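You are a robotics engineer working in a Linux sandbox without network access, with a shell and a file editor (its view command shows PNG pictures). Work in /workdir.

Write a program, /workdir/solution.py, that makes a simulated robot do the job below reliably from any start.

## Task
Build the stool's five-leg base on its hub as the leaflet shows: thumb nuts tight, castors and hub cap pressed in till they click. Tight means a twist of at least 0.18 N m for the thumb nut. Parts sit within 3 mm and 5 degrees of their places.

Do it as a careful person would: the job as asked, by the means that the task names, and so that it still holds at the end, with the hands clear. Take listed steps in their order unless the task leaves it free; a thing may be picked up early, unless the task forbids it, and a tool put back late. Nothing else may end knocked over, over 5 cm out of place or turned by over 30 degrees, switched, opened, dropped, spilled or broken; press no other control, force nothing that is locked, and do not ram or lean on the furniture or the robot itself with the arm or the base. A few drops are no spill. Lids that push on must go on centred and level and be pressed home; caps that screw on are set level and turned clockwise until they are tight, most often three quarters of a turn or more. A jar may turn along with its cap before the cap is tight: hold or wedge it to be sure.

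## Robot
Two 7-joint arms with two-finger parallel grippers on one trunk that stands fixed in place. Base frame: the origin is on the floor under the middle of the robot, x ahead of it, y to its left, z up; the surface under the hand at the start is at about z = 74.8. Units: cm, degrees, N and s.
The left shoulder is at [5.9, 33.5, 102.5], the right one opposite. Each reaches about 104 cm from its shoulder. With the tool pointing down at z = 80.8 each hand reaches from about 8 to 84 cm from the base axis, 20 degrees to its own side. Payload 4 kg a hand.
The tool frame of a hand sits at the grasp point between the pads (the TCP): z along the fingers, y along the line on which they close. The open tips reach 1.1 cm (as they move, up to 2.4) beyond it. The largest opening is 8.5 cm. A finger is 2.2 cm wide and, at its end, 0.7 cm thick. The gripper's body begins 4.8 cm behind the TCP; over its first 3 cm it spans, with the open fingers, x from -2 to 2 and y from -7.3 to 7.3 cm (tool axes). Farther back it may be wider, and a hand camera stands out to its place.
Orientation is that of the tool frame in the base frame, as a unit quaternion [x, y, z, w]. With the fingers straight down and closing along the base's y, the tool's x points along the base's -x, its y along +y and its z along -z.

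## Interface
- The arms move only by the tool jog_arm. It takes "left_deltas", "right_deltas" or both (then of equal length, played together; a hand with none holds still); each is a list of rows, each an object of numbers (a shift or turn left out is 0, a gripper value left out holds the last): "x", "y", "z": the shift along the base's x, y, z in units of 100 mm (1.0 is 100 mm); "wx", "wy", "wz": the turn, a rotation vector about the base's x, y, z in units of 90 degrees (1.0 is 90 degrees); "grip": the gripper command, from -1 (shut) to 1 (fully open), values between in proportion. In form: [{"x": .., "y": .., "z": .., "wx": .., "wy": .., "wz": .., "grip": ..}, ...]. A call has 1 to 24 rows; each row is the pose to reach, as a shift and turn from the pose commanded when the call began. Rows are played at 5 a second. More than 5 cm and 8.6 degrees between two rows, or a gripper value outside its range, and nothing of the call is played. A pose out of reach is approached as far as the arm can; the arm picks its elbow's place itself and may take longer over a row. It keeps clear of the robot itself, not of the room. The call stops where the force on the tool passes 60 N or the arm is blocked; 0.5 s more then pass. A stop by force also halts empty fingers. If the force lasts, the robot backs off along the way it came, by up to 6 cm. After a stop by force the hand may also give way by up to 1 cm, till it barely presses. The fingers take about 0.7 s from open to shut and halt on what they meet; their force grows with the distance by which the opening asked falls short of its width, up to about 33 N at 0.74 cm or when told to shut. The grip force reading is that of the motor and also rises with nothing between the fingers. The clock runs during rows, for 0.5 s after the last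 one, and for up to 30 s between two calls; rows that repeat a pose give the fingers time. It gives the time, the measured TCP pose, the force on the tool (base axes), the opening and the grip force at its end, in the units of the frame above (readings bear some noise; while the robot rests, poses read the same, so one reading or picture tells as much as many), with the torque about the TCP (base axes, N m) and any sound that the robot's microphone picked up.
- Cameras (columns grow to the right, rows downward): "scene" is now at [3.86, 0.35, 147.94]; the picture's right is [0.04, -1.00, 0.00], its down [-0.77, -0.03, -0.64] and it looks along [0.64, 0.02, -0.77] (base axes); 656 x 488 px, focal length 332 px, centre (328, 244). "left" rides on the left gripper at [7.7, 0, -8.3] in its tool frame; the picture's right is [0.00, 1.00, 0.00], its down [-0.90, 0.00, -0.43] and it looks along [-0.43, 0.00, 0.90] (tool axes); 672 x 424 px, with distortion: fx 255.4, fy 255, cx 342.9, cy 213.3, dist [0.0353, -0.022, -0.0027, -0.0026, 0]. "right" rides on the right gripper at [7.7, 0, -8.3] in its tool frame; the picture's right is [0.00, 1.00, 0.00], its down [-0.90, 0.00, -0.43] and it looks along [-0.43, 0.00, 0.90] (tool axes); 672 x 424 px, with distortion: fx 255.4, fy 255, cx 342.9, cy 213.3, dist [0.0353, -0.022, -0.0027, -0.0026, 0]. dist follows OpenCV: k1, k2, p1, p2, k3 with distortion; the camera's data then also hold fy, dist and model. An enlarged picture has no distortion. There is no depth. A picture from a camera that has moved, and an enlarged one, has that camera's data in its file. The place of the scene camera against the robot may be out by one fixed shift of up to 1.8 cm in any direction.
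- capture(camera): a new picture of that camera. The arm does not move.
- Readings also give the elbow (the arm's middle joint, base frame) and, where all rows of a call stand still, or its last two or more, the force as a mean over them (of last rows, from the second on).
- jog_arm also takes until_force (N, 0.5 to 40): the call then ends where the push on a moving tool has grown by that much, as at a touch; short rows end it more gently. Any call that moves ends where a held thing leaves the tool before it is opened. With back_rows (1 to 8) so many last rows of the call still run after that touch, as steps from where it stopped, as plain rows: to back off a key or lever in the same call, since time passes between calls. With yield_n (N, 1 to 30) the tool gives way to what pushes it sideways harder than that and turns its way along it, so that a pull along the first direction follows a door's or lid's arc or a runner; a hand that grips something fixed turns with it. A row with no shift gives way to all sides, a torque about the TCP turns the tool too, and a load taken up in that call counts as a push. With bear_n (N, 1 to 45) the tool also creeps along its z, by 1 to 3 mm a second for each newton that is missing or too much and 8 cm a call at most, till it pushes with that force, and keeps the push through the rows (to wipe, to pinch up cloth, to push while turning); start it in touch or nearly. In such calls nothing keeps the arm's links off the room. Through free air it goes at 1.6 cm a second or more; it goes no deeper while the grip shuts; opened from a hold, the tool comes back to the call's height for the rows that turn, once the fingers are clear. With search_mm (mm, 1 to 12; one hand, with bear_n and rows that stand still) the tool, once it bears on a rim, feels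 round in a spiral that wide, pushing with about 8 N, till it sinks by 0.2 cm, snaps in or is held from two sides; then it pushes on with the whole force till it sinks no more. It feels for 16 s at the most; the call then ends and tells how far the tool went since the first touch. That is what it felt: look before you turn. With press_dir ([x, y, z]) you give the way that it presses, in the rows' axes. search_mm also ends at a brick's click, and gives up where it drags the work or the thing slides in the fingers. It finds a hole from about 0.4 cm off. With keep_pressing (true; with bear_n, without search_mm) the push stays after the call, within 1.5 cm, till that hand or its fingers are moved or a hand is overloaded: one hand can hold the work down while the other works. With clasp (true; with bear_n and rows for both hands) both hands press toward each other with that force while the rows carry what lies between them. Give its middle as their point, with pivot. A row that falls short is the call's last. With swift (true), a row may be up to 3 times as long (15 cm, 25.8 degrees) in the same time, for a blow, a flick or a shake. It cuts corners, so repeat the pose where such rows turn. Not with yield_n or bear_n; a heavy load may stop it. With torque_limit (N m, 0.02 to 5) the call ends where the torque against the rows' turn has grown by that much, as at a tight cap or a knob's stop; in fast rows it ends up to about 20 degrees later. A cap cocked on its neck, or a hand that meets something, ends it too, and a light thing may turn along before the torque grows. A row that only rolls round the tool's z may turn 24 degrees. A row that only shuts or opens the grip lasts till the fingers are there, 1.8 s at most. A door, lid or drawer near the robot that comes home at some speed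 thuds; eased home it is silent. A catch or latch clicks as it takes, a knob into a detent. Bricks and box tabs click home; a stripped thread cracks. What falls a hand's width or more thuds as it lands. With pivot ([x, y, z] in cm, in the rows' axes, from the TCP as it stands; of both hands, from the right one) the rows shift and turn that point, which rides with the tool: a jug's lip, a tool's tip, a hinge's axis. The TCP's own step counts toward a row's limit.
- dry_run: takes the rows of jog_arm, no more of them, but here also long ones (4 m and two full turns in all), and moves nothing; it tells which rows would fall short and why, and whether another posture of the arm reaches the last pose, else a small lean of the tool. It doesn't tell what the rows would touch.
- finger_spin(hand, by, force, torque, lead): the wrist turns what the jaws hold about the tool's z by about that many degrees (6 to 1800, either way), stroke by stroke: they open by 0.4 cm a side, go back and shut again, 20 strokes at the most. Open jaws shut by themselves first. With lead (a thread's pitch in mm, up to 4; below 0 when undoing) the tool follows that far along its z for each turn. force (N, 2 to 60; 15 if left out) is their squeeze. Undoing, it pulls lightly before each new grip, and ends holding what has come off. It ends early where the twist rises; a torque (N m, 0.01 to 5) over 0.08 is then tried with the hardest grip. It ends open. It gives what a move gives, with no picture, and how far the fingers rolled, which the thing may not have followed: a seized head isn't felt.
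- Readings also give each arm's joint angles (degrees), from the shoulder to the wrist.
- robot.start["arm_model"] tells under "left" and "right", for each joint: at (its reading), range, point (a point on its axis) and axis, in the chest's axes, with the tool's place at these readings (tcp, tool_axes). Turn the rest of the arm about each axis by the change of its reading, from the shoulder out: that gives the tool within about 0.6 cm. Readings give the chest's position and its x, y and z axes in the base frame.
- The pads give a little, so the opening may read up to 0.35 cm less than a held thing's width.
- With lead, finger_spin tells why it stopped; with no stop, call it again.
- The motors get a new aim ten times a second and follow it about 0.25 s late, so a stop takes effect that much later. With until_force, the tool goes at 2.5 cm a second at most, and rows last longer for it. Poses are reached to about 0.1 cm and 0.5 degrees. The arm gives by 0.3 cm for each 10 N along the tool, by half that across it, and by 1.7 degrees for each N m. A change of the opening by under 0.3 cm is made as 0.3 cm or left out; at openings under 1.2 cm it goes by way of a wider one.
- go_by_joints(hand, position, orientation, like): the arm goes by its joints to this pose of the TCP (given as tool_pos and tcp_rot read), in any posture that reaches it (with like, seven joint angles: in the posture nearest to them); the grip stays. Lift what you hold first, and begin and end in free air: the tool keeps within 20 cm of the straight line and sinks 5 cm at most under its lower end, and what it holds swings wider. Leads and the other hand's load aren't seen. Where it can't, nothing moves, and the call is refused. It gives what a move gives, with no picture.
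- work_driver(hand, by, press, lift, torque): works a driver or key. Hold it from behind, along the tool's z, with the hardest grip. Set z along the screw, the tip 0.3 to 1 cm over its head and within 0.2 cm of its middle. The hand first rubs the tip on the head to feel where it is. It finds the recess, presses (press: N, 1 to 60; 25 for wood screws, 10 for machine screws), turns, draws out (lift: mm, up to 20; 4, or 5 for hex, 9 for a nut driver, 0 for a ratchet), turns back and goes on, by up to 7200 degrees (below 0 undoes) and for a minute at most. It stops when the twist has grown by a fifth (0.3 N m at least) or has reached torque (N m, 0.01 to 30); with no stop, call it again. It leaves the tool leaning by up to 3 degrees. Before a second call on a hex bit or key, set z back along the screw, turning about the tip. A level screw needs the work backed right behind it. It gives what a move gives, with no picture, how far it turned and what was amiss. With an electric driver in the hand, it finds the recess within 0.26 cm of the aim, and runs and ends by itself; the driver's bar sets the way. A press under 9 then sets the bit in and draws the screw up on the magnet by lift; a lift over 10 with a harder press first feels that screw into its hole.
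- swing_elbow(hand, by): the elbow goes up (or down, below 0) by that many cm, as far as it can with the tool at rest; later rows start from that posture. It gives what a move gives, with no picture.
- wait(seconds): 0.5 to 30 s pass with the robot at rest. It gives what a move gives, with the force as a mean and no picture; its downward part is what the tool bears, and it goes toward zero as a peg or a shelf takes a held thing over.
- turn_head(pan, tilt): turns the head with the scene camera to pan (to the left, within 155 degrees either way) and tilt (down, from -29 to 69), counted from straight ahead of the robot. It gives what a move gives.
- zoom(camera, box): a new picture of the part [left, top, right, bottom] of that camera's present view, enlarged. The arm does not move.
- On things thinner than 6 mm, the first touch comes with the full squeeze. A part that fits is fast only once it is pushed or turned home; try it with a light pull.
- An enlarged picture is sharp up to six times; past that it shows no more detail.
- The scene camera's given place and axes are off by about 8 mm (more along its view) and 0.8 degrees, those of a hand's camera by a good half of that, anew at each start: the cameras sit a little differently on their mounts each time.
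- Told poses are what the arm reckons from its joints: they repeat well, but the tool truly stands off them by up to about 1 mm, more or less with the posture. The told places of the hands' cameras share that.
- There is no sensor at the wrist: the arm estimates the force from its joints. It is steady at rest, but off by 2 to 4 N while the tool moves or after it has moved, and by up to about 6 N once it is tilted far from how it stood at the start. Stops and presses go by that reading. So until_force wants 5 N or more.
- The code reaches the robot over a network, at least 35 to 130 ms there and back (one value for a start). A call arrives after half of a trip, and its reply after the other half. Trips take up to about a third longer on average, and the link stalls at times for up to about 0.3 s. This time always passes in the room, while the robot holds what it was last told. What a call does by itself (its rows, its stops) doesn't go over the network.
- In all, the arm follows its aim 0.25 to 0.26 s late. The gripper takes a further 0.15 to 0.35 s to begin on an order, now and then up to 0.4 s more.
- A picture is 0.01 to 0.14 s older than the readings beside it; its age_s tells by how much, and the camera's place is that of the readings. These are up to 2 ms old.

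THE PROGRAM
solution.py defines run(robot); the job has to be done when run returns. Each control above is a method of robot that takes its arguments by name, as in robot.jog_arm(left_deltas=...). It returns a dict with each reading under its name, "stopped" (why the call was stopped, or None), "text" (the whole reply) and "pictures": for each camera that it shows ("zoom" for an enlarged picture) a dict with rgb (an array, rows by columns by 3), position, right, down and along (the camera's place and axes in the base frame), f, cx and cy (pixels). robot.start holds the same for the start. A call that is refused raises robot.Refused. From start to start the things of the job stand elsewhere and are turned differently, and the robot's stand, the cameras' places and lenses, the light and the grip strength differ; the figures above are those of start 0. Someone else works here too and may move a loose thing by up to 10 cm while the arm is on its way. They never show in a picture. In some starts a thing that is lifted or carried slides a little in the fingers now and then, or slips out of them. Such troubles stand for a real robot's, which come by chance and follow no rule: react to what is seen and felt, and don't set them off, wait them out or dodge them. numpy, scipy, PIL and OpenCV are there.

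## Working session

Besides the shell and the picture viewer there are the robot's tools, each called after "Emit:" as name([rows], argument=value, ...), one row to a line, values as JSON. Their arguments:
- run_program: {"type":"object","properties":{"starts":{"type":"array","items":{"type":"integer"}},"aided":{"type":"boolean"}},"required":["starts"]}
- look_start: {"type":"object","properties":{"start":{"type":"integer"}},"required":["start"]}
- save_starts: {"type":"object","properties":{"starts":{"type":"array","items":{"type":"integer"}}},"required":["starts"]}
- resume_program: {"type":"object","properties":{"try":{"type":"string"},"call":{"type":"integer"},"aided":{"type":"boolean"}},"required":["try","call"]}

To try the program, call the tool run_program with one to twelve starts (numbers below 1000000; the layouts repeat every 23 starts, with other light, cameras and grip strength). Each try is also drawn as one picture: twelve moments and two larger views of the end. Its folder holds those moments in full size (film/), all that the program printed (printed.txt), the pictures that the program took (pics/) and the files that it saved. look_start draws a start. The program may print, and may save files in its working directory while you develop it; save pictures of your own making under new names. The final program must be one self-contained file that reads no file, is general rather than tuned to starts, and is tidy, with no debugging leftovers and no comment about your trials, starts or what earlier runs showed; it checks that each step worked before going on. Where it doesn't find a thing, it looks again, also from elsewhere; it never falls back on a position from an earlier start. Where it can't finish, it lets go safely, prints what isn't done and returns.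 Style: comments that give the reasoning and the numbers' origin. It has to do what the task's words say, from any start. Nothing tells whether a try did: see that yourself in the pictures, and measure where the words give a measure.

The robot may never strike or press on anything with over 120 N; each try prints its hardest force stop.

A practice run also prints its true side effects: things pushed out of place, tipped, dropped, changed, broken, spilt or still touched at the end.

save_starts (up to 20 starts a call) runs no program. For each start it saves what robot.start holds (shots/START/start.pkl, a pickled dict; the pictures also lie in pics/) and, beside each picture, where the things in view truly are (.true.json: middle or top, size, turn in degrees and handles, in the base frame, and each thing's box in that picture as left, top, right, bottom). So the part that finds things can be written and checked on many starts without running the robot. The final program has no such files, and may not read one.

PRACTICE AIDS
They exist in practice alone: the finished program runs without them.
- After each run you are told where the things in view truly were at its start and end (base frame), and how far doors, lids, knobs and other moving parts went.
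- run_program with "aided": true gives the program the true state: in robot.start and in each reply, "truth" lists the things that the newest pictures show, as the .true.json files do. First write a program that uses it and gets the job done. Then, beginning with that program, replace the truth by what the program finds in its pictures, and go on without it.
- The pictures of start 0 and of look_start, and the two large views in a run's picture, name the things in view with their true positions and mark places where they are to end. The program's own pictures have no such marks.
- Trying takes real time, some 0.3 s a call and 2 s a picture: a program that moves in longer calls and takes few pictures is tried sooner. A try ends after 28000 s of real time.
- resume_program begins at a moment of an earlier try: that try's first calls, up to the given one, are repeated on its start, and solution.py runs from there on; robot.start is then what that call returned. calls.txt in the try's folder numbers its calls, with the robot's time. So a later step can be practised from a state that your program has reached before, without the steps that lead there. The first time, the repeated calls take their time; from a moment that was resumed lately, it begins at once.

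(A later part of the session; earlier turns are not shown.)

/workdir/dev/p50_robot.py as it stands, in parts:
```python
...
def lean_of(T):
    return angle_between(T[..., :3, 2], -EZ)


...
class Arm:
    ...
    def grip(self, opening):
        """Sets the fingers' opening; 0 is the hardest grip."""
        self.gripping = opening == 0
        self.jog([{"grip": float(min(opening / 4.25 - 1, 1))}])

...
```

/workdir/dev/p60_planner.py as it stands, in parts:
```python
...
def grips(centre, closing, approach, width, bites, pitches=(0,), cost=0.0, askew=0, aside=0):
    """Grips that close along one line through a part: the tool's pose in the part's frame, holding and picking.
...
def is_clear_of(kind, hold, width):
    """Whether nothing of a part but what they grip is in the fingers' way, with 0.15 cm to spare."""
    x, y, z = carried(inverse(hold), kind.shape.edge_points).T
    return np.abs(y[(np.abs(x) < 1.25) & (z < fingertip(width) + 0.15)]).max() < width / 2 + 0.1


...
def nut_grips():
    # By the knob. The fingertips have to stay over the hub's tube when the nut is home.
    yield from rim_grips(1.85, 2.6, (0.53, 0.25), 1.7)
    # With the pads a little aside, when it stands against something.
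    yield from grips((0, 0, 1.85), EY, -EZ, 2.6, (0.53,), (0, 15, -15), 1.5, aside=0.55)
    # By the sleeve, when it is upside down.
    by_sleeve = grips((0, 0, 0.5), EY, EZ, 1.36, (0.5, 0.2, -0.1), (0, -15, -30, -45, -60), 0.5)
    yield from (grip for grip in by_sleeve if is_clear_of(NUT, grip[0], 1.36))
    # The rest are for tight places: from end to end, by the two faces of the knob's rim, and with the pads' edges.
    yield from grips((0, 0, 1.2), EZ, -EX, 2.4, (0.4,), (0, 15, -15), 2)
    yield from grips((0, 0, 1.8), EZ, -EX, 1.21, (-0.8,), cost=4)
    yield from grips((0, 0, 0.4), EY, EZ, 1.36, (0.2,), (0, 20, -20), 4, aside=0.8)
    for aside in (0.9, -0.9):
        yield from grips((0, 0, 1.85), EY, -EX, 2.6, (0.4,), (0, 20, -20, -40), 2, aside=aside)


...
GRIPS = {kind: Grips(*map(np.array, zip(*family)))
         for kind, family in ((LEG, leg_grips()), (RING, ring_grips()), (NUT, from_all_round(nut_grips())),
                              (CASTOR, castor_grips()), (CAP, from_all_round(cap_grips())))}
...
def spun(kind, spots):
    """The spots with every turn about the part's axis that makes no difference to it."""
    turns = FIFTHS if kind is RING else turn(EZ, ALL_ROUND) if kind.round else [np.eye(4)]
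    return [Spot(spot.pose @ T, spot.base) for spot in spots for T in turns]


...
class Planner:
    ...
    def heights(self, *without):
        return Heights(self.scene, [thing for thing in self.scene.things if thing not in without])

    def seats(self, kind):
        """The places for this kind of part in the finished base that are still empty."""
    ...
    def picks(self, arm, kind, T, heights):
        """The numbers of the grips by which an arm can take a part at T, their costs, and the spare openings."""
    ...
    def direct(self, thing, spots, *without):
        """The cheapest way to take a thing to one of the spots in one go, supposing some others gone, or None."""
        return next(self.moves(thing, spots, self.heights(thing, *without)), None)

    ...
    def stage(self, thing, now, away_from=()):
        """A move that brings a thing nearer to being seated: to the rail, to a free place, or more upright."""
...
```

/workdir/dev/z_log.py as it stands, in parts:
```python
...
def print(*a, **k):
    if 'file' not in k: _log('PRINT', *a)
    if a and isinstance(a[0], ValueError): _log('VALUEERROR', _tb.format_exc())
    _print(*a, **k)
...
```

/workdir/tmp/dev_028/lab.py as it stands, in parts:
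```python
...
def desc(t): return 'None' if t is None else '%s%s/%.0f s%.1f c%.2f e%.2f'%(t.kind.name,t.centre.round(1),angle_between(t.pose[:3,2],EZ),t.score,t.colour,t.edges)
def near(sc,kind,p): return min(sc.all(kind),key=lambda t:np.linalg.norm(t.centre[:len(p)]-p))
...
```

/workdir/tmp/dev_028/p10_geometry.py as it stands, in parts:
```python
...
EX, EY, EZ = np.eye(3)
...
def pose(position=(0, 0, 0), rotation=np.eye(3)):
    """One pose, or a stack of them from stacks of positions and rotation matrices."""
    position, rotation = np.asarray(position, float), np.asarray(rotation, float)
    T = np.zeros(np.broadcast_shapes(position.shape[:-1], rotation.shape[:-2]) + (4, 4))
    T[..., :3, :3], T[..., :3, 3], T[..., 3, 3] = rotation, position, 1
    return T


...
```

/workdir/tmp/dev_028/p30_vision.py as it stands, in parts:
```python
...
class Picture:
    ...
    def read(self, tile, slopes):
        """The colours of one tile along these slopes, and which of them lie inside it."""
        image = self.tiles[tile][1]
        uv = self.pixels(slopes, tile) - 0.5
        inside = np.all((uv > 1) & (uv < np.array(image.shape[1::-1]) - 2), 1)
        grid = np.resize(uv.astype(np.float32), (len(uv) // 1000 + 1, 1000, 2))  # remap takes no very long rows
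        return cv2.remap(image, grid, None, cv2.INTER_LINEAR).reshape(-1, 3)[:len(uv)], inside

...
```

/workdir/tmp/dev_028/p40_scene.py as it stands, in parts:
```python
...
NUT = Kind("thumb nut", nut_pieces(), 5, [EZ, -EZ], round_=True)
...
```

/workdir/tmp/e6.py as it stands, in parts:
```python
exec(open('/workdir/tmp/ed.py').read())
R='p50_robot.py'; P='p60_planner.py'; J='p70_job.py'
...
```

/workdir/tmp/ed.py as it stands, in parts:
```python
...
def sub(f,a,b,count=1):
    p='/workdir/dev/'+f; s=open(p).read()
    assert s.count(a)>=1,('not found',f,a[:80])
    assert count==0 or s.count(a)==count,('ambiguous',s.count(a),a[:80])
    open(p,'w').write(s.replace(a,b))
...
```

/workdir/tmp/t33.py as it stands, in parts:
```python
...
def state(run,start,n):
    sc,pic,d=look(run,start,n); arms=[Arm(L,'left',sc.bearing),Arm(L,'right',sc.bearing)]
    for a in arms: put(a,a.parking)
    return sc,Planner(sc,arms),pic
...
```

```bash
cd /workdir; cat dev/p70*.py | sed -n 330,600p; cat dev/p00_head.py; cat tmp/t33.py
```

```text
            seen = fit(scene, [picture.cropped()], base, base.pose, spread, (0.3, 0.2, 0.12, 0.08), count=1200)
            goal = seen @ inverse(base.pose) @ goal
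        if kind in (NUT, CAP):
            goal = goal @ turn(EZ, step_of(inverse(goal) @ thing.pose)[5])
        return goal

    def lower(self, arm, kind, goal, spot):
        """Sets a part down lightly, and tells whether it has gone as deep as it should."""
        def gap():
            return (arm.tool - home)[2, 3]

        home = goal @ arm.hold
        # A part that has turned in the fingers may need a pose that the hand can't take.
        if lean_of(home) > STEEPEST + 5 or not arm.feel_exactly_to(shift(z=entry(kind, spot) + 0.5) @ home):
            raise Setback(f"the {kind.name} can't be brought over its place")
        # A stop needs 5 N or more to be told from the reading's error; short rows keep the touch gentle.
        arm.move(shift(z=-0.3) @ home, 0.17, until_force=6)
        if spot.base and gap() > SHORT_OF_HOME[kind]:
            arm.push(8, search_mm=3)
            if kind is CASTOR:
                # The hand turns as it gives way in the search, so it is turned back about the stem.
                stem = pose(carried(arm.tool @ inverse(arm.hold), STEM_MIDDLE))
                arm.move(stem @ turn(EZ, step_of(home @ inverse(arm.tool))[5]) @ inverse(stem) @ arm.tool)
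            # The rail has no catch: a castor that stops short of home there, or beyond, has turned in the fingers.
            return -0.4 < gap() < SHORT_OF_HOME[kind] if is_seat(spot) else abs(gap()) < 0.22
        # A castor that meets nothing on its way down has gone by the side of its hole.
        return not (spot.base and kind is CASTOR and gap() < -0.18)

    def press_home(self, arm, kind):
        """Presses a castor or the cap till it clicks, and tells whether it did."""
        for force in PUSHES[kind]:
            if self.link.has_heard(CATCHING):
                return True
            arm.push(force)
        return self.link.has_heard(CATCHING)

    def drive_home(self, arm, kind, spot):
        """Gives the full push to a castor or cap that has caught in its seat unheard."""
        if is_seat(spot) and kind in PUSHES:
            arm.push(PUSHES[kind][-1])

    def tighten(self, arm):
        """Spins a nut down, and tells whether it became tight."""
        arm.gripping = False  # the spin ends with the fingers open
        # The nut has six turns to go at 1 mm a turn, and a call makes two or more.
        for _ in range(5):
            reply = self.link.call("finger_spin", hand=arm.name, by=1800, lead=1.0, torque=TWIST, force=15)
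            if "torque" in (reply["stopped"] or ""):
                return True
        return False

    def let_go(self, arm, width):
        """Opens the fingers a little and backs off along them."""
        if arm.opening < width + LETTING_GO - 0.3:
            arm.grip(width + LETTING_GO)
        arm.move(arm.tool @ shift(z=-HOVER), 0.8)

    def deliver(self, move, spot):
        """Carries the held part to a spot and puts it there, looking anew before each of three attempts."""
        arm, thing, kind = move.arm, move.thing, move.thing.kind
        push_fit, above = is_seat(spot) and kind in PUSHES, shift(z=entry(kind, spot) + CLEARANCE)
        load = carried(inverse(arm.hold), kind.shape.edge_points[::5])
        arm.travel(above @ spot.pose @ arm.hold, self.planner.heights(thing), load)
        for _ in range(3):
            goal = self.sight_in(arm, thing, spot)
            self.link.sounds.difference_update(CATCHING)
            if self.lower(arm, kind, goal, spot) and (not push_fit or self.press_home(arm, kind)):
                break
            height = (above @ goal @ arm.hold - arm.tool)[2, 3]
            if kind is CASTOR:
                arm.hold = felt_hold(arm.tool, arm.hold, goal)
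            if not self.lift(arm, height):
                self.drive_home(arm, kind, spot)  # it has caught after all
                break
        else:
            raise Setback(f"the {kind.name} doesn't go in")
        self.leave(move, spot, goal, *TOLERANCE)

    def leave(self, move, spot, goal, length, degrees):
        """Tightens a nut, lets go of the part, and looks whether it is within so many cm and degrees of its goal."""
        arm, thing = move.arm, move.thing
        fast = is_seat(spot) and (thing.kind is not NUT or self.tighten(arm))
        self.let_go(arm, move.width)
        thing.pose, thing.trust = goal, SURE
        picture = arm.look(self.scene, thing.centre, thing.kind.shape.radius + 2.5)
        self.last_look = picture.number
        if fast and self.sits_at(picture, thing, goal, length, degrees):
            thing.pose, thing.fixed, self.setbacks = spot.pose, True, 0
            self.planner.visited.clear()
        else:
            self.planner.visited.append(thing.centre)
        self.scene.refresh(picture, thing.centre, 13)

    def sits_at(self, picture, thing, goal, length, degrees):
        """Whether the picture shows a part within so many cm and degrees of a pose."""
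        T = fit(self.scene, [picture], thing, goal, leeway((0.2, 0.2, 0.3), 3), (0.6, 0.4, 0.25, 0.15, 0.1))
        away, turned = np.linalg.norm(carried(T - goal, thing.kind.shape.middle)), turned_apart(thing.kind, T, goal)
        return away < length and turned < degrees and shows_at(self.scene, [picture], thing, T)

    def transfer(self, move):
        """Makes a move with the hand that hovers before its part. What won't go in is set down in the open."""
        arm, thing, planner = move.arm, move.thing, self.planner
        origin = planner.hole_of(thing) or Spot(thing.pose, None)
        if not self.is_feasible(move):
            return
        self.last_look, self.studied = None, []
        if not self.take(move):
            planner.shunned.append((arm, move.pick))
            return
        arm.hold, thing.trust, thing.known = move.hold, 0, False
        if not self.lift(arm, 1.5):
            self.leave_stuck(move)
            return
        try:
            self.deliver(move, move.spot)
        except Setback as setback:
            if not arm.holds_something:
                raise
            print(f"{setback}; it is set down to be taken anew")
            planner.shunned += [(arm, move.pick), (arm, move.spot.pose @ move.hold)]
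            self.deliver(move, planner.refuge(move) or origin)
            self.study(arm, thing)

    def leave_stuck(self, move):
        """A part that doesn't come along is wedged, or has caught in its seat and is now driven fully home."""
        arm, thing = move.arm, move.thing
        spot = self.planner.seat_of(thing) or Spot(thing.pose, None)
        arm.move(move.pick)
        if thing.kind is CASTOR and is_seat(spot):
            arm.feel_to(spot.pose @ move.hold)  # it may have been swivelled by a touch
        self.planner.shunned.append((arm, move.pick))
        self.drive_home(arm, thing.kind, spot)
        self.leave(move, spot, spot.pose, 0.6, 10)

    def drag_out(self, drag):
        """Draws a part over what it lies on. It may roll or tip instead, so it has to be studied afterward."""
        arm, thing = drag.arm, drag.thing
        self.planner.shunned.append((arm, drag.touch))
        self.use(arm)
        arm.grip(0)
        arm.travel(drag.touch @ shift(z=-HOVER), self.planner.heights())
        arm.feel_to(drag.touch @ shift(z=-0.2))
        arm.jog([{}] * 5, bear_n=6, press_dir=[0, 0, -1])  # a lighter push would drown in the reading's error
        # The hand keeps its height, so that it doesn't squeeze the part away if it comes off its top.
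        if arm.is_at(drag.touch, 0.7, 5):
            arm.move(pose(drag.way) @ arm.tool, 0.25)
        arm.move(arm.tool @ shift(z=-HOVER))
        arm.grip(8.5)
        thing.pose, thing.trust, thing.known = pose(drag.way) @ thing.pose, 0, False
        self.last_look, self.studied = None, []

    def let_go_safely(self):
        """Any hand that still holds a part sets it down where it is; then the hands rise."""
        for arm in self.arms:
            if not arm.is_at(arm.parking, 1, 5):
                if arm.holds_something:
                    arm.move(shift(z=self.scene.table_height - arm.tool[2, 3]) @ arm.tool, 0.3, until_force=6)
                    arm.grip(arm.opening + LETTING_GO)
                arm.move(shift(z=max(0, self.scene.table_height + 14 - arm.tool[2, 3])) @ arm.tool)

    # The whole

    def unfinished(self):
        """The kinds of part that aren't all in place yet, in the leaflet's order."""
        return [kind for kind in PARTS if sum(thing.fixed for thing in self.scene.all(kind)) < kind.count]

    def review(self):
        """Looks at the base from above, and takes any part that is no longer in its seat for loose."""
        hub = self.scene.hub
        picture = self.view(self.arm_for(hub), hub, 36, 22, EZ)
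        if not picture:
            return
        # The ring's shiny plate shows too few edges from here; the nuts couldn't sit rightly without it.
        for thing in [thing for thing in self.scene.things if thing.fixed and thing.kind in (LEG, NUT, CASTOR, CAP)]:
            # A castor's turn is seen to about 2 degrees from here, so 3 keep it within the task's 5.
            limits = 0.5, 3 if thing.kind is CASTOR else 10
            if self.scene.in_view(picture, thing) > 0.5 and not self.sits_at(picture, thing, thing.pose, *limits):
                print(f"a {thing.kind.name} is no longer in its seat")
                thing.fixed, thing.trust = False, 0
        self.scene.refresh(picture, hub, 22)

    def mind_catches(self, move):
        """If a push fit was heard to come apart during a move, those near its ends have to be pressed in again."""
        if self.link.has_heard(UNCATCHING):
            ends = np.array([move.pick[:3, 3], move.spot.pose[:3, 3]])
            for thing in self.scene.things:
                near = np.linalg.norm(ends - thing.centre, axis=1).min() < 12  # the hand's half span, and a castor
                if near and thing.fixed and thing.kind in PUSHES and thing is not move.thing:
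                    thing.fixed, thing.trust = False, 0

    def free_one_of(self, things):
        """The last resort, when no part that matters now can be gripped."""
        # A part may only seem to be beyond help because its pose was misread.
        if self.study_one_of(things):
            return
        drag = cheapest(drag for thing in things for drag in self.planner.drags(thing))
        if drag is None:
            self.planner.shunned.clear()
            raise Setback(f"there is no way to go on with the {self.unfinished()[0].name}")
        self.setbacks += 1
        self.drag_out(drag)

    def step(self):
        """Plans from what is known, and then either looks at the part that is next or moves it."""
        if self.scene.missing(PARTS) and len(self.scene.things) != self.sought:
            self.look_everywhere()
        kind, loose = self.unfinished()[0], self.scene.loose()
        # A part that was hardly recognised may really lie elsewhere, and be in the way there.
        if self.study_one_of(thing for thing in loose if thing.trust < DOUBTFUL):
            return
        move = self.planner.next_move(kind)
        if move is None:
            self.free_one_of([thing for thing in loose if thing.kind is kind or self.planner.is_clutter(thing)])
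        elif self.is_confirmed(move.thing) and is_poised(move.arm, move.pick):
            try:
                self.transfer(move)
            finally:
                self.mind_catches(move)
        else:
            self.inspect(move)
        if kind not in self.unfinished():
            self.review()

    def attempt(self, action, *arguments):
        """Does something, and tells whether it went without a setback."""
        try:
            action(*arguments)
        except (Setback, ValueError) as setback:  # numpy raises the latter if there is nothing to reckon with
            print(setback)
            return False
        return True

    def build(self):
        """Works till the base is built or there is no getting further. After a setback it looks round afresh."""
        if not any(self.attempt(self.get_ready, pan) for pan in self.scene.bearing + np.array([0, -15, 15])):
            return
        # A part takes two steps a move and seldom more than three moves; the limits only end a vain circle.
        for _ in range(300):
            if not self.unfinished() or self.setbacks > 10:
                break
            if not self.attempt(self.step):
                self.setbacks += 1
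                self.attempt(self.let_go_safely)
                self.attempt(self.look_everywhere)


def run(robot):
    job = Job(robot)
    job.build()
    job.attempt(job.let_go_safely)
    job.attempt(job.use, None)
    for kind in job.unfinished():
        left = kind.count - sum(thing.fixed for thing in job.scene.all(kind))
        print(f"Not done: {kind.name}, {left} of {kind.count} not in place")
    if not job.unfinished():
        print("The base is built.")
"""Builds the five-leg base of a stool on its hub: legs, clamp ring, thumb nuts, castors, hub cap.

The cameras give no depth, so every thing is a small painted mesh that is fitted to the pictures. The head
finds what is on the table; the hand cameras, set right on the hub, then look at each part before it is
taken, while it hangs over its place, and after it has been let go. A planner chooses one move at a time
from what was last seen. A part that lies wrongly, that somebody has moved or that has slipped out of
the fingers is therefore no special case: it is stood up on the way, in the kit's rail or on the table.
"""

import collections
import contextlib
import copy
import functools
import itertools

import cv2
import numpy as np
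from scipy import ndimage
from scipy.linalg import block_diag
from scipy.spatial.transform import Rotation
exec(open('/workdir/tmp/t10.py').read().split("if __name__")[0])
def state(run,start,n):
    sc,pic,d=look(run,start,n); arms=[Arm(L,'left',sc.bearing),Arm(L,'right',sc.bearing)]
    for a in arms: put(a,a.parking)
    return sc,Planner(sc,arms),pic
if __name__=='__main__':
  ims=[]
  for run,start,n,p in ((34,0,963,(60,6.6)),(34,3,1159,(44.6,-2.6))):
    sc,P,pic=state(run,start,n); t=near(sc,NUT,p); print(desc(t),t.pose[:3,2])
    for d in sorted(P.drags(t),key=lambda d:d.cost)[:5]: print('  c%.1f'%d.cost,d.arm.name,d.way,'lean %.0f'%lean_of(d.touch),d.touch[:3,0],carried(d.touch,(0,0,fingertip(0))))
    H=Heights(sc,sc.things); c=H.cell(t.centre).astype(int); im=H.top[c[1]-40:c[1]+40,c[0]-40:c[0]+40].T[::-1,::-1]
    ims.append(cv2.resize(cv2.applyColorMap(np.clip((im-73)*22,0,255).astype(np.uint8),cv2.COLORMAP_TURBO)[...,::-1],None,fx=5,fy=5,interpolation=cv2.INTER_NEAREST))
    sc,pic,d=look(run,start,n-17); ims.append(overlay(sc,pic,1,[],bright=1.3))
  show(ims,2,width=480)
```

```bash
cd /workdir; cat tmp/ed.py; cat > tmp/e13.py <<'EOF'
exec(open('/workdir/tmp/ed.py').read())
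sub('dev/p60_planner.py','''    yield from grips((0, 0, 0.4), EY, EZ, 1.36, (0.2,), (0, 20, -20), 4, aside=0.8)
''','''    yield from grips((0, 0, 0.4), EY, EZ, 1.36, (0.2,), (0, 20, -20), 4, aside=0.8)
    across_sleeve = grips((0, 0, 0.5), EY, -EX, 1.36, (0.4,), (0, 20, -20), 4, aside=-0.75)
    yield from (grip for grip in across_sleeve if is_clear_of(NUT, grip[0], 1.36))
''')
EOF
python tmp/e13.py; cat tmp/t10.py | head -70; cat tmp/t30.py
```

```text
import re,sys
def sub(f,a,b,count=1):
    p='/workdir/dev/'+f; s=open(p).read()
    assert s.count(a)>=1,('not found',f,a[:80])
    assert count==0 or s.count(a)==count,('ambiguous',s.count(a),a[:80])
    open(p,'w').write(s.replace(a,b))
def fn(f,name,new):
    """replace a def (method or function) by name"""
    p='/workdir/dev/'+f; s=open(p).read()
    ms=list(re.finditer(r'^( *)def %s\(.*\n(?:(?:\1 +.*)?\n)*?(?=\n*(?:^ {0,%s}\S|\Z))'%(name,4 if new.startswith('    ') or not new else 0),s,re.M))
    assert len(ms)==1,(name,len(ms))
    m=ms[0]; open(p,'w').write(s[:m.start()]+(new.rstrip('\n')+'\n' if new else '')+s[m.end()+(0 if new else 1):])
# play the planner through on random layouts:  t10.py first last [drops]
import os; os.environ['OPENBLAS_NUM_THREADS']='1'
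exec(open('/workdir/dev/lab.py').read())
cv2.setNumThreads(1)
KN=KINDS
class L: readings={}
def put(arm,T):
    L.readings[arm.name+'_tool_pos']=T[:3,3].tolist(); L.readings[arm.name+'_tcp_rot']=Rotation.from_matrix(T[:3,:3]).as_quat()
SV=[pickle.load(open(f'/workdir/tmp/sv{s}.pkl','rb')) for s in range(12)]
POOL=collections.defaultdict(list)
for things,table,bal in SV:
    H=[T for n,T,e in things if n=='hub'][0]
    for n,T,e in things: POOL[n].append((carried(T,KN[n].shape.middle)[:2]-H[:2,3],heading(T[:3,0])))
def place(sc,kind,xy,att,H):
    """rest the part level there, or None"""
    T=pose((*xy,0))@pose(-carried(att,kind.shape.middle)*(1,1,0))@att
    P=carried(T,kind.shape.edge_points); r=H.rise(P,0); up=r.max()
    low=P[:,2]<P[:,2].min()+.12
    if up+P[:,2].min()>sc.table_height+1.7 or (r[low]>up-.15).mean()<(.15 if kind is RING else .8) or H.rise(P,.2).max()>up+.05 or H.unsteady.rise(P+(0,0,up),.6).max()>0.2: return None
    return shift(z=up)@T
def layout(seed):
    rng=np.random.default_rng(seed); sc=Scene(0); sc.table_height=74.
    hub=np.array([rng.uniform(45,63),rng.uniform(-8,15)])
    if ROT: hub=np.array([rng.uniform(64,70),rng.uniform(-5,5)])
    sc.table=np.array([(-22,-60),(50,-60),(50,60),(-22,60.)])+hub
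    sc.things=[Thing(STAND,pose((*hub,77.6))),Thing(KIT,pose((*(hub+(.2,-24.5)),74))),Thing(LEAFLET,pose((*(hub+(rng.uniform(24,26),rng.uniform(-5,3))),74)))]
    for kind in (RING,LEG,CASTOR,CAP,NUT):
        for i in range(kind.count):
            H=Heights(sc,sc.things)
            for k in range(999):
                xy,yaw=POOL[kind.name][rng.integers(len(POOL[kind.name]))]
                xy=hub+xy+rng.normal(0,1 if kind is RING else 2,2)
                att=turn(EZ,yaw+rng.normal(0,8) if kind is LEG else rng.uniform(0,360))@(turn(EX,rng.choice([90,-90])) if kind is CASTOR else np.eye(4))
                T=place(sc,kind,xy,att,H)
                if T is not None and sc.within_table(xy)>4 and (lambda xy:min(np.hypot(xy[0]-5.9,abs(xy[1])-33.5),np.hypot(*xy)))(turn(EZ,ROT)[:2,:2]@xy)<(86 if ROT else 80): break
            else: raise Exception(kind.name)
            sc.things.append(Thing(kind,T))
    if ROT:
        R=turn(EZ,ROT); sc.bearing=.8*ROT; sc.table=sc.table@R[:2,:2].T
        for t in sc.things: t.pose=R@t.pose
    return sc,rng
def drop(sc,t,rng,at):
    H=Heights(sc,[x for x in sc.things if x is not t]); kind=t.kind
    for k in range(300):
        rest={LEG:[EZ,-EZ,EY,-EY],RING:[EZ],NUT:[EZ,-EZ,(.88,0,.47)],CASTOR:[EY,-EY,(-0.735,0,0.678),(-0.735,0,0.678),EX,(0.79,0,-0.613),(-0.83,0,-0.558)],CAP:[EZ,-EZ]}[kind]
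        att=turn(EZ,rng.uniform(0,360))@swing(np.array(rest[rng.integers(len(rest))],float),EZ)
        T=place(sc,kind,at[:2]+rng.normal(0,3+k/50,2),att,H)
        if T is not None: t.pose=T; return
def one(s):
    sc,rng=layout(s)
    arms=[Arm(L,'left',sc.bearing),Arm(L,'right',sc.bearing)]
    for a in arms: put(a,a.parking)
    P=Planner(sc,arms); out=[]; T0=time.time()
    for i in range(70):
        kind=next((k for k in PARTS if P.seats(k)),None)
        if kind is None: break
        t0=time.time(); m=P.next_move(kind)
        if m is None or i==69:
            out.append('STUCK '+kind.name+' hub %s'%sc.all(STAND)[0].centre.round()); pickle.dump(([(t.kind.name,t.pose,t.fixed) for t in sc.things],sc.table),open(f'/workdir/tmp/stuck{s}.pkl','wb')); break
        G=m.spot.pose@m.hold
        out.append('%-9s %s %s/%.0f->%s %s c%.1f sp%.1f w%.1f lean %.0f/%.0f t%.1f'%(m.thing.kind.name,m.arm.name[0],m.thing.centre[:2].round(),angle_between(m.thing.pose[:3,2],EZ),m.spot.pose[:2,3].round(),m.spot.base.kind.name if m.spot.base else '-',m.cost,m.spare,m.width,lean_of(m.pick),lean_of(G),time.time()-t0))
        if rng.random()<DROP:
            drop(sc,m.thing,rng,m.thing.centre if rng.random()<.7 else m.spot.pose[:3,3]); out[-1]+=' DROP'
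        else:
            m.thing.pose=m.spot.pose; m.thing.fixed=is_seat(m.spot)
            if m.thing.fixed: P.visited.clear()
            else: P.visited.append(m.thing.centre)
            if not m.spot.base and m.thing.kind.tilt(m.thing.pose)>3:
                k=m.thing.kind; T=k.levelled(m.thing.pose); m.thing.pose=shift(z=carried(m.thing.pose,k.shape.corners)[:,2].min()-carried(T,k.shape.corners)[:,2].min())@T
        for a in arms: put(a,a.parking)
# parts at rest against things: how often has the planner no move?   t30.py kind first last
exec(open('/workdir/tmp/t10.py').read().split("if __name__")[0])
RESTS={LEG:[EZ,-EZ,EY,-EY],RING:[EZ],NUT:[EZ,-EZ,(0.906,0,0.423),EX],CASTOR:[EY,-EY,ON_ITS_HOOD,ON_ITS_HOOD,EX,(0.79,0,-0.613),(-0.83,0,-0.558)],CAP:[EZ,-EZ]}
def scene_at(seed,kind):
    sc,rng=layout(seed); arms=[Arm(L,'left',sc.bearing),Arm(L,'right',sc.bearing)]
    for a in arms: put(a,a.parking)
    P=Planner(sc,arms)
    # only the fixtures, what is seated so far, and the one loose part
    sc.things[:]=[t for t in sc.things if t.fixed]
    n=rng.integers(0,17)
    if kind is LEG: n=min(n,4)
    if kind is NUT: n=min(n,10)
    if kind is CASTOR: n=min(n,15)
    for k in [LEG]*5+[RING]+[NUT]*5+[CASTOR]*5:
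        if n==0: break
        n-=1; S=P.seats(k); t=Thing(k,S[rng.integers(len(S))].pose); t.fixed=True; sc.things.append(t)
    return sc,P,rng
def touching(sc,kind,rng):
    H=Heights(sc,sc.things)
    def level(xy,att):
        T=pose((*xy,0))@pose(-carried(att,kind.shape.middle)*(1,1,0))@att
        Pp=carried(T,kind.shape.edge_points); r=H.rise(Pp,0); up=r.max(); low=Pp[:,2]<Pp[:,2].min()+.12
        if up+Pp[:,2].min()>sc.table_height+1.7 or (r[low]>up-.15).mean()<.8: return None
        return shift(z=up)@T
    while True:
        rest=RESTS[kind]; att=turn(EZ,rng.uniform(0,360))@swing(np.array(rest[rng.integers(len(rest))],float),EZ)
        xy=sc.hub[:2]+rng.uniform(-1,1,2)*(20,20) if rng.random()<.7 else sc.all(KIT)[0].pose[:2,3]+rng.uniform(-1,1,2)*(18,8)
        T=level(xy,att)
        if T is None or sc.within_table(xy)<3: continue
        way=turn(EZ,rng.uniform(0,360))[:2,0]*.1
        for k in range(80):
            U=level(xy+way,att)
            if U is None or abs(U[2,3]-T[2,3])>.1: return T
            xy=xy+way; T=U
def case(seed,kind):
    sc,P,rng=scene_at(seed,kind); t=Thing(kind,touching(sc,kind,rng)); sc.things.append(t); return sc,P,t
def solve(P,t):
    return P.direct(t,spun(t.kind,P.seats(t.kind))) or P.stage(t,False)
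def one(a):
    seed,name=a; sc,P,t=case(seed,KN[name]); t0=time.time(); m=solve(P,t)
    return seed,(None if m is None else (m.cost,m.width,m.spare,lean_of(m.pick))),t.centre-sc.hub,t.pose[2,:3],sum(x.fixed for x in sc.things)-3,time.time()-t0
if __name__=='__main__' and len(sys.argv)>3:
    from multiprocessing import Pool
    R=Pool(2).map(one,[(s,sys.argv[1]) for s in range(int(sys.argv[2]),int(sys.argv[3]))],1)
    for s,m,c,u,n,t in R:
        if m is None: print('STUCK',s,c.round(1),u.round(2),'seated',n,'%.1fs'%t)
    ok=[r[1] for r in R if r[1]]
    print(len(R)-len(ok),'of',len(R),'stuck; cost pct',np.percentile([m[0] for m in ok],[50,75,90,100]).round(1),'spare',collections.Counter(m[2] for m in ok),'width',collections.Counter(round(m[1],1) for m in ok),'t %.1f'%np.mean([r[-1] for r in R]))Traceback (most recent call last):
  File "/workdir/tmp/e13.py", line 2, in <module>
    sub('dev/p60_planner.py','''    yield from grips((0, 0, 0.4), EY, EZ, 1.36, (0.2,), (0, 20, -20), 4, aside=0.8)
    ~~~^^^^^^^^^^^^^^^^^^^^^^^^^^^^^^^^^^^^^^^^^^^^^^^^^^^^^^^^^^^^^^^^^^^^^^^^^^^^^^^^^^^^^^^^^^^^^^^^^^^^^^^^^^^^
    ''','''    yield from grips((0, 0, 0.4), EY, EZ, 1.36, (0.2,), (0, 20, -20), 4, aside=0.8)
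    ^^^^^^^^^^^^^^^^^^^^^^^^^^^^^^^^^^^^^^^^^^^^^^^^^^^^^^^^^^^^^^^^^^^^^^^^^^^^^^^^^^^^^^^^^^
        across_sleeve = grips((0, 0, 0.5), EY, -EX, 1.36, (0.4,), (0, 20, -20), 4, aside=-0.75)
        ^^^^^^^^^^^^^^^^^^^^^^^^^^^^^^^^^^^^^^^^^^^^^^^^^^^^^^^^^^^^^^^^^^^^^^^^^^^^^^^^^^^^^^^
        yield from (grip for grip in across_sleeve if is_clear_of(NUT, grip[0], 1.36))
        ^^^^^^^^^^^^^^^^^^^^^^^^^^^^^^^^^^^^^^^^^^^^^^^^^^^^^^^^^^^^^^^^^^^^^^^^^^^^^^
    ''')
    ^^^^
  File "<string>", line 3, in sub
FileNotFoundError: [Errno 2] No such file or directory: '/workdir/dev/dev/p60_planner.py'
```

```bash
cd /workdir; sed -i "s#'dev/p60#'p60#" tmp/e13.py; python tmp/e13.py; ./mk.sh; cat > tmp/t34.py <<'EOF'
exec(open('/workdir/tmp/t33.py').read().split("if __name__=='__main__':\n  ims")[0])
print(collections.Counter(GRIPS[NUT].widths.round(2)))
for run,start,n,p in ((34,0,963,(60,6.6)),(34,3,1159,(44.6,-2.6))):
    sc,P,pic=state(run,start,n); t=near(sc,NUT,p); print(desc(t),t.pose[:3,2])
    H=P.heights(t)
    for a in P.arms:
        i,c,s=P.picks(a,NUT,t.pose,H); print(a.name,len(i),c.round(1)[:8],s[:8],GRIPS[NUT].widths[i][:8],lean_of(t.pose@GRIPS[NUT].picks[i]).round()[:8])
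    m=P.direct(t,spun(NUT,P.seats(NUT))) or P.stage(t,False)
    print(m and (m.cost,m.width,m.spare,lean_of(m.pick),m.spot.pose[:3,2:]))
EOF
python tmp/t34.py; sed -n 1,400p dev/p50_robot.py
```

```text
2589 solution.py
unused local self lying
unused local self lift
unused local self lower
unused local self drive_home
unused local self let_go
unused local self attempt
Counter({np.float64(2.6): 1920, np.float64(1.36): 528, np.float64(2.4): 144, np.float64(1.21): 48})
thumb nut[60.2  6.6 76.4]/63 s0.0 c0.00 e0.86 [-0.03 -0.89  0.45]
left 0 [] [] [] []
right 0 [] [] [] []
None
thumb nut[44.6 -2.6 76.4]/64 s0.0 c0.00 e0.80 [-0.47  0.77  0.44]
left 0 [] [] [] []
right 0 [] [] [] []
None


# ----------------------------------------------------------------------------------------------
# The arms
# ----------------------------------------------------------------------------------------------

# From the task's text: the left shoulder, the hand camera in the tool frame, and the arm's give in cm per N.
SHOULDER = np.array([5.9, 33.5, 102.5])
HAND_CAMERA, HAND_CAMERA_WAY = np.array([7.7, 0, -8.3]), np.array([-0.43, 0, 0.9])
GIVE = 0.03
UPPER_ARM, FOREARM, HAND = 42.1, 31.4, 31.0  # from the arm's model; the hand runs from the wrist to the TCP
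# Beside the table and out of the head's view of it; the joint angles follow from the arm's model, with the elbow up.
PARKING, PARKED_JOINTS = np.array([30, 73, 99, 0, 0, 0, -10.0]), [-59, 24, 0, 87, 0, 69, 69]
HOVER = 8.0  # this far back along the fingers, the hand camera has the grasp point in the middle of its picture
CLEARANCE = 2.0  # a part is carried so far over everything, since it may slide down in the fingers by 1.5 cm
CATCHING, UNCATCHING = ("snap", "click"), ("pop",)  # the sounds of a push fit

Posture = collections.namedtuple("Posture", "stretch bend least_bend twist roll azimuth room reach slant")


class Setback(Exception):
    """A step went otherwise than planned."""


def tool_pose(coordinates):
    """The tool's pose from seven numbers: position, lean from upright (a rotation vector), the camera's heading."""
    coordinates = np.asarray(coordinates, float)
    return nudge(coordinates[..., :6]) @ turn(EZ, coordinates[..., 6]) @ turn(EX, 180)


def tool_coordinates(T):
    """The inverse of tool_pose."""
    lean = swing(-EZ, T[:3, 2])
    return np.array([*T[:3, 3], *step_of(lean)[3:], heading((inverse(lean) @ T)[:3, 0])])


def lean_of(T):
    return angle_between(T[..., :3, 2], -EZ)


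def in_steps(corners, length, degrees=7.5):
    """Tool poses along straight lines through these coordinates, the first left out, at most so far apart.

    The robot allows 5 cm and 8.6 degrees between two rows.
    """
    steps = []
    for a, b in zip(corners, corners[1:]):
        turning = np.linalg.norm((b - a)[3:6]) + abs((b - a)[6])
        count = int(max(np.linalg.norm((b - a)[:3]) / length, turning / degrees)) + 1
        steps.extend(np.linspace(a, b, count + 1)[1:])
    return tool_pose(steps)


def as_rows(start, poses):
    """Tool poses as the robot wants them: from the start, in units of 10 cm and 90 degrees."""
    shifts = (poses[:, :3, 3] - start[:3, 3]) / 10
    turns = step_of(poses @ inverse(start))[:, 3:] / 90
    return [dict(zip(("x", "y", "z", "wx", "wy", "wz"), map(float, row))) for row in np.hstack([shifts, turns])]


@functools.lru_cache(None)
def gripper_points(closed, opened):
    """Points on the fingers, as they stand at both openings, and points on the rest of the hand."""
    def thinned(pieces, spacing):
        shape = Shape(pieces, spacing)
        # The pads' corners come first, so that they are among those kept.
        points = np.vstack([*pieces[0][0], *pieces[1][0], shape.corners, shape.edge_points])
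        return points[np.unique(np.round(points / spacing), axis=0, return_index=True)[1]]

    fingers = np.vstack([thinned(finger_pieces(opening), 0.7) for opening in {closed, opened}])
    return fingers, thinned(body_pieces(), 2.0)


def headroom(heights, T, closed, opened, margin):
    """How far the gripper stays above the map at tool poses T, with the margin to the sides."""
    fingers, body = gripper_points(round(closed, 1), round(opened, 1))
    # The body's mesh is rough, so it gets more room.
    return -np.maximum(heights.rise(carried(T, fingers), margin).max(-1),
                       heights.rise(carried(T, body), 1.0).max(-1) + 0.6)


def headroom_from_hover(heights, T, closed, opened, margin):
    """The same for the whole way between hovering and T."""
    return np.min([headroom(heights, T @ shift(z=-back), closed, opened, margin) for back in (0, HOVER / 2, HOVER)], 0)


class Link:
    """Passes calls to the robot and keeps its newest readings."""

    def __init__(self, robot):
        self.robot, self.readings = robot, robot.start
        self.sounds = set()  # those that were heard and haven't been asked about yet

    def call(self, control, **arguments):
        try:
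            reply = getattr(self.robot, control)(**arguments)
        except self.robot.Refused as refusal:
            raise Setback(f"{control} was refused: {refusal}") from refusal
        if "left_tool_pos" in reply:
            self.readings = reply
        self.sounds.update(sound for sound in CATCHING + UNCATCHING if sound in str(reply.get("heard", "")))
        return reply

    def has_heard(self, sounds):
        """Whether one of these sounds was heard since the last time that they were asked about."""
        heard = self.sounds.intersection(sounds)
        self.sounds -= heard
        return bool(heard)

    def picture(self, camera, boxes, **known):
        """A whole picture, and enlarged parts of it. boxes(picture) gives their corners in pixels."""
        picture = Picture(camera, self.call("capture", camera=camera.name)["pictures"][camera.name], **known)
        size = np.array(picture.tiles[0][1].shape[1::-1], float)
        for low, high in boxes(picture):
            # A zoom keeps the picture's proportions, and shows no more detail beyond six times.
            half = size / 2 * np.clip(np.max((high - low) / size), 1 / 6, 0.9)
            middle = np.clip((low + high) / 2, half, size - half)
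            reply = self.call("zoom", camera=camera.name, box=[*map(float, middle - half), *map(float, middle + half)])
            picture.add(reply["pictures"]["zoom"])
        return picture


class Arm:
    def __init__(self, link, name, bearing):
        self.link, self.name, self.camera = link, name, Camera(name)
        self.side = 1 if name == "left" else -1
        self.shoulder = SHOULDER * (1, self.side, 1)
        self.gripping = False
        self.hold = np.eye(4)  # the tool's pose in the frame of the part that it holds
        self.offset = np.zeros(3)  # makes the told places of the two arms agree
        # If the work lies to this arm's side, it parks that much farther round.
        farther = max(0, self.side * bearing)
        self.parking = (pose(self.shoulder) @ turn(EZ, self.side * farther) @ pose(-self.shoulder)
                        @ tool_pose(PARKING * (1, self.side, 1, 1, 1, 1, self.side)))
        self.parked_joints = [PARKED_JOINTS[0] - farther, *PARKED_JOINTS[1:]]

    def reading(self, what):
        return self.link.readings[f"{self.name}_{what}"]

    @property
    def tool(self):
        return pose(self.reading("tool_pos") + self.offset, Rotation.from_quat(self.reading("tcp_rot")).as_matrix())

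    @property
    def opening(self):
        return self.reading("grip_width")

    @property
    def holds_something(self):
        return self.gripping and self.opening > 0.7  # the thinnest thing that is gripped is a nut's rim, 1.21 cm

    def posture(self, T):
        """How the arm would stand for these tool poses, with its elbow up and, as it likes it, a little outward.

        Bend, twist and roll are the angles of the wrist's joints; the stretch runs from the shoulder to the wrist.
        """
        x, z = T[..., :3, 0], T[..., :3, 2]
        line = T[..., :3, 3] - HAND * z - self.shoulder
        stretch, along = np.linalg.norm(line, axis=-1, keepdims=True), unit(line)
        up = unit(EZ - along * along[..., 2:])
        foot = (UPPER_ARM ** 2 - FOREARM ** 2 + stretch ** 2) / (2 * stretch)
        aside = unit(up + 0.15 * self.side * np.cross(up, along))
        elbow = foot * along + np.sqrt(np.maximum(UPPER_ARM ** 2 - foot ** 2, 1)) * aside
        forearm = line - elbow
        hinge = unit(np.cross(forearm, z))
        roll = np.degrees(np.arctan2(np.sum(x * hinge, -1), np.sum(x * np.cross(z, hinge), -1)))
        twist = angle_between(hinge, np.cross(elbow, forearm))
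        # When the hand leans sideways, the arm may swing its elbow to where the wrist is bent least.
        bend, least_bend = angle_between(forearm, z), angle_between(line, z) - angle_between(line, forearm)
        # The wrist's room is its distance from the line between the shoulders.
        wrist = line + self.shoulder
        room = np.hypot(wrist[..., 0] - SHOULDER[0], np.maximum(np.abs(wrist[..., 1]) - SHOULDER[1], 0))
        # The upper arm's slant is counted from upright, toward the wrist.
        level = line * (1, 1, 0)
        slant = 90 - angle_between(elbow, level)
        return Posture(stretch[..., 0], bend, least_bend, twist, roll, heading(line), room, level, slant)

    def strain(self, T):
        """A cost that grows toward the ends of the joints' ranges, and is infinite beyond them."""
        p = self.posture(T)
        # Each entry: a value, where it begins to be awkward, and where it ends. The hard ends keep a little
        # inside the arm's model: elbow 2 to 145 degrees, wrist bend 117, last joint 175. With the upper arm
        # upright the first and third joints are in line, and wind up against each other.
        ranges = [(p.stretch, 66, 72.3), (-p.stretch, -33, -25.3), (p.bend, 95, 112), (p.twist, 60, 140),
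                  (np.abs(p.roll), 110, 150), (-p.room, -17, -9), (-p.slant, -18, -4)]
        shares = np.array([np.maximum(0, (value - easy) / (end - easy)) for value, easy, end in ranges])
        # A straight wrist has two joints in line as well, and may flip over to its other side.
        straightness = np.maximum(0, 25 - p.least_bend) / 12
        return np.where(shares.max(0) > 1, np.inf, (shares ** 2).sum(0) + straightness ** 2)

    def route(self, start, target, heights, load=np.zeros((0, 3)), roll=None):
        """The corners of a way that lifts the gripper and its load just enough to clear everything."""
        a, b = tool_coordinates(start), tool_coordinates(target)
        # The last joint can't pass its stop, so the hand may have to turn the long way round.
        now, then = self.posture(start), self.posture(target)
        expected = then.roll - (now.roll if roll is None else roll) + wrapped(then.azimuth - now.azimuth)
        b[6] = a[6] + expected + wrapped(b[6] - a[6] - expected)
        count = int(max(np.linalg.norm((b - a)[:3]) / 2.5, np.linalg.norm((b - a)[3:]) / 7)) + 1
        line = np.linspace(a, b, count + 1)
        if count > 1:
            # The wrist goes round the shoulder, not over it; 42 cm out the upper arm slants by about 20 degrees.
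            reach = self.posture(tool_pose(line)).reach
            radius = np.linalg.norm(reach, axis=1)
            least = np.linspace(*np.minimum(radius[[0, -1]], 42), count + 1)
            line[:, :3] += unit(reach) * np.maximum(0, least - radius)[:, None]
            points = carried(tool_pose(line), np.vstack([*gripper_points(4.0, 8.5), load]))
            rise = heights.rise(points, 1.6)
            # The wall is no thing to go over. Any loose thing that isn't on the map is under 6 cm high.
            rise = np.maximum(np.where(rise < 50, rise, 0) + CLEARANCE, heights.table_height + 6 - points[..., 2])
            need = ndimage.maximum_filter1d(line[:, 2] + rise.max(1), 3)
            # The way rises once and sinks once.
            arch = np.minimum(np.maximum.accumulate(need), np.maximum.accumulate(need[::-1])[::-1])
            line[:, 2] = np.maximum(line[:, 2], arch)
        corners = np.vstack([a, line, b])
        return corners[np.append(True, np.abs(np.diff(corners, axis=0)).max(1) > 0)]

    @property
    def roll(self):
        """The last joint's angle, counted as in a posture."""
        return -self.side * self.reading("joint angles")[6]

    def jog(self, rows, **options):
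        reply = self.link.call("jog_arm", **{f"{self.name}_deltas": rows}, **options)
        if "left the tool" in (reply["stopped"] or ""):
            self.gripping = False
            raise Setback("a part slipped out of the fingers")
        return reply

    def play(self, poses, **options):
        """Moves through the poses, and tells whether that went to the end."""
        start = self.tool
        # 23 rows turn by less than half a turn, so that their rotation vectors don't jump.
        for part in np.array_split(poses, (len(poses) + 22) // 23):
            if self.jog(as_rows(start, part), **options)["stopped"]:
                return False
            start = part[-1]
        return True

    def is_at(self, target, length, degrees):
        return bool(are_near(self.tool, target, length, degrees))

    def move(self, target, step=1.5, **options):
        """Goes straight to a pose nearby, and tells whether it got there."""
        a, b = tool_coordinates(self.tool), tool_coordinates(target)
        b[6] = a[6] + wrapped(b[6] - a[6])
        return self.play(in_steps([a, b], step, 5), **options) and self.is_at(target, 0.5, 3)

    def feel_to(self, target, force=8):
        """The same, but gently, stopping at anything that is in the way."""
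        # The force reading wanders while the arm moves, so one stop doesn't prove an obstacle.
        return self.move(target, 0.35, until_force=force) or self.move(target, 0.2, until_force=7)

    def feel_exactly_to(self, target):
        """A second move takes out what the first one has left over."""
        return self.feel_to(target) and (self.is_at(target, 0.025, 0.2) or self.move(target))

    def travel(self, target, heights, load=np.zeros((0, 3))):
        """Goes to a pose over everything on the map. The load is a held part's points in the tool frame."""
        corners = self.route(self.tool, target, heights, load, self.roll)
        if len(corners) > 1 and not (self.play(in_steps(corners, 3.0)) and self.is_at(target, 0.7, 3)):
            raise Setback(f"the {self.name} arm fell short of a pose")

    def can_follow(self, targets, heights):
        """Asks the robot whether it would reach these poses one after the other."""
        corners = [tool_coordinates(self.tool)]
        for k, target in enumerate(targets):
            route = self.route(targets[k - 1] if k else self.tool, target, heights, roll=None if k else self.roll)
            route[:, 6] += 360 * np.round((corners[-1][6] - route[0, 6]) / 360)
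            # A dry run takes long rows, but few: six to a route show which way the hand turns.
            corners.extend(route[np.unique(np.linspace(0, len(route) - 1, 7).round().astype(int))[1:]])
        rows = as_rows(self.tool, tool_pose(corners[1:]))
        return not any("short" in key for key in self.link.call("dry_run", **{f"{self.name}_deltas": rows}))

    def push(self, force, **options):
        """Presses down, and then takes the push off again. A search times itself; a plain push lasts 1.4 s."""
        self.jog([{}] * (1 if options else 7), bear_n=force, press_dir=[0, 0, -1], **options)
        self.jog([{"z": GIVE * float(np.clip(self.reading("force")[2], 0, force)) / 10}])

    def grip(self, opening):
        """Sets the fingers' opening; 0 is the hardest grip."""
        self.gripping = opening == 0
        self.jog([{"grip": float(min(opening / 4.25 - 1, 1))}])

    def look(self, scene, point, radius):
        """A picture from where the hand is, with what lies within the radius of the point enlarged."""
        def boxes(picture):
            middle = picture.pixels(picture.slopes(point))
            half = picture.tiles[0][0]["f"] * radius / np.linalg.norm(point - picture.eye)
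            return [(middle - half, middle + half)]

        gripper = gripper_shape(round(self.opening, 1)), self.tool
        picture = self.link.picture(self.camera, boxes, offset=self.offset, gripper=gripper)
        picture.set_balance(scene)
        return picture

    def viewpoints(self, point, distance, heights):
        """Tool poses in reach and in free air from which the camera looks at the point, with their strains."""
        ways = turn(EZ, np.arange(0.0, 360, 45))[:, :3, 0]
        leans = np.vstack([np.zeros(3), 20 * ways, 35 * ways])
        poses = tool_pose([[*point, *lean, yaw] for lean in leans for yaw in range(0, 360, 30)])
        poses = poses @ pose(-HAND_CAMERA - distance * HAND_CAMERA_WAY)
        strain = self.strain(poses) + lean_of(poses) / 40
        good = np.isfinite(strain) & (headroom(heights, poses, 8.5, 8.5, 1.6) > 3)
        return poses[good], strain[good]

    @property
    def is_wound_up(self):
        """Whether the shoulder has flipped over or the elbow is far aside, which the planner doesn't count on."""
        first, second, third = self.reading("joint angles")[:3]
        return abs(first) > 125 or second < 0 or abs(third) > 90

    def raise_elbow(self, tolerance):
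        """The elbow drifts aside as the arm works, which uses up the last joint's range."""
        if abs(wrapped(self.roll - self.posture(self.tool).roll)) > tolerance:
            self.link.call("swing_elbow", hand=self.name, by=15)

    def park(self, heights):
        """Takes the hand out of the way, and leaves the arm in the posture that the planner counts on."""
        if self.is_at(self.parking, 1, 5) and not self.is_wound_up:
            return
        try:
            self.travel(self.parking, heights)
        except Setback:
            self.move(shift(z=max(0, heights.table_height + 30 - self.tool[2, 3])) @ self.tool)
        if self.is_wound_up or not self.is_at(self.parking, 1, 5):
            self.link.call("go_by_joints", hand=self.name, like=self.parked_joints,
                           position=(self.parking[:3, 3] - self.offset).tolist(),
                           orientation=Rotation.from_matrix(self.parking[:3, :3]).as_quat().tolist())
        else:
            self.raise_elbow(8)
```

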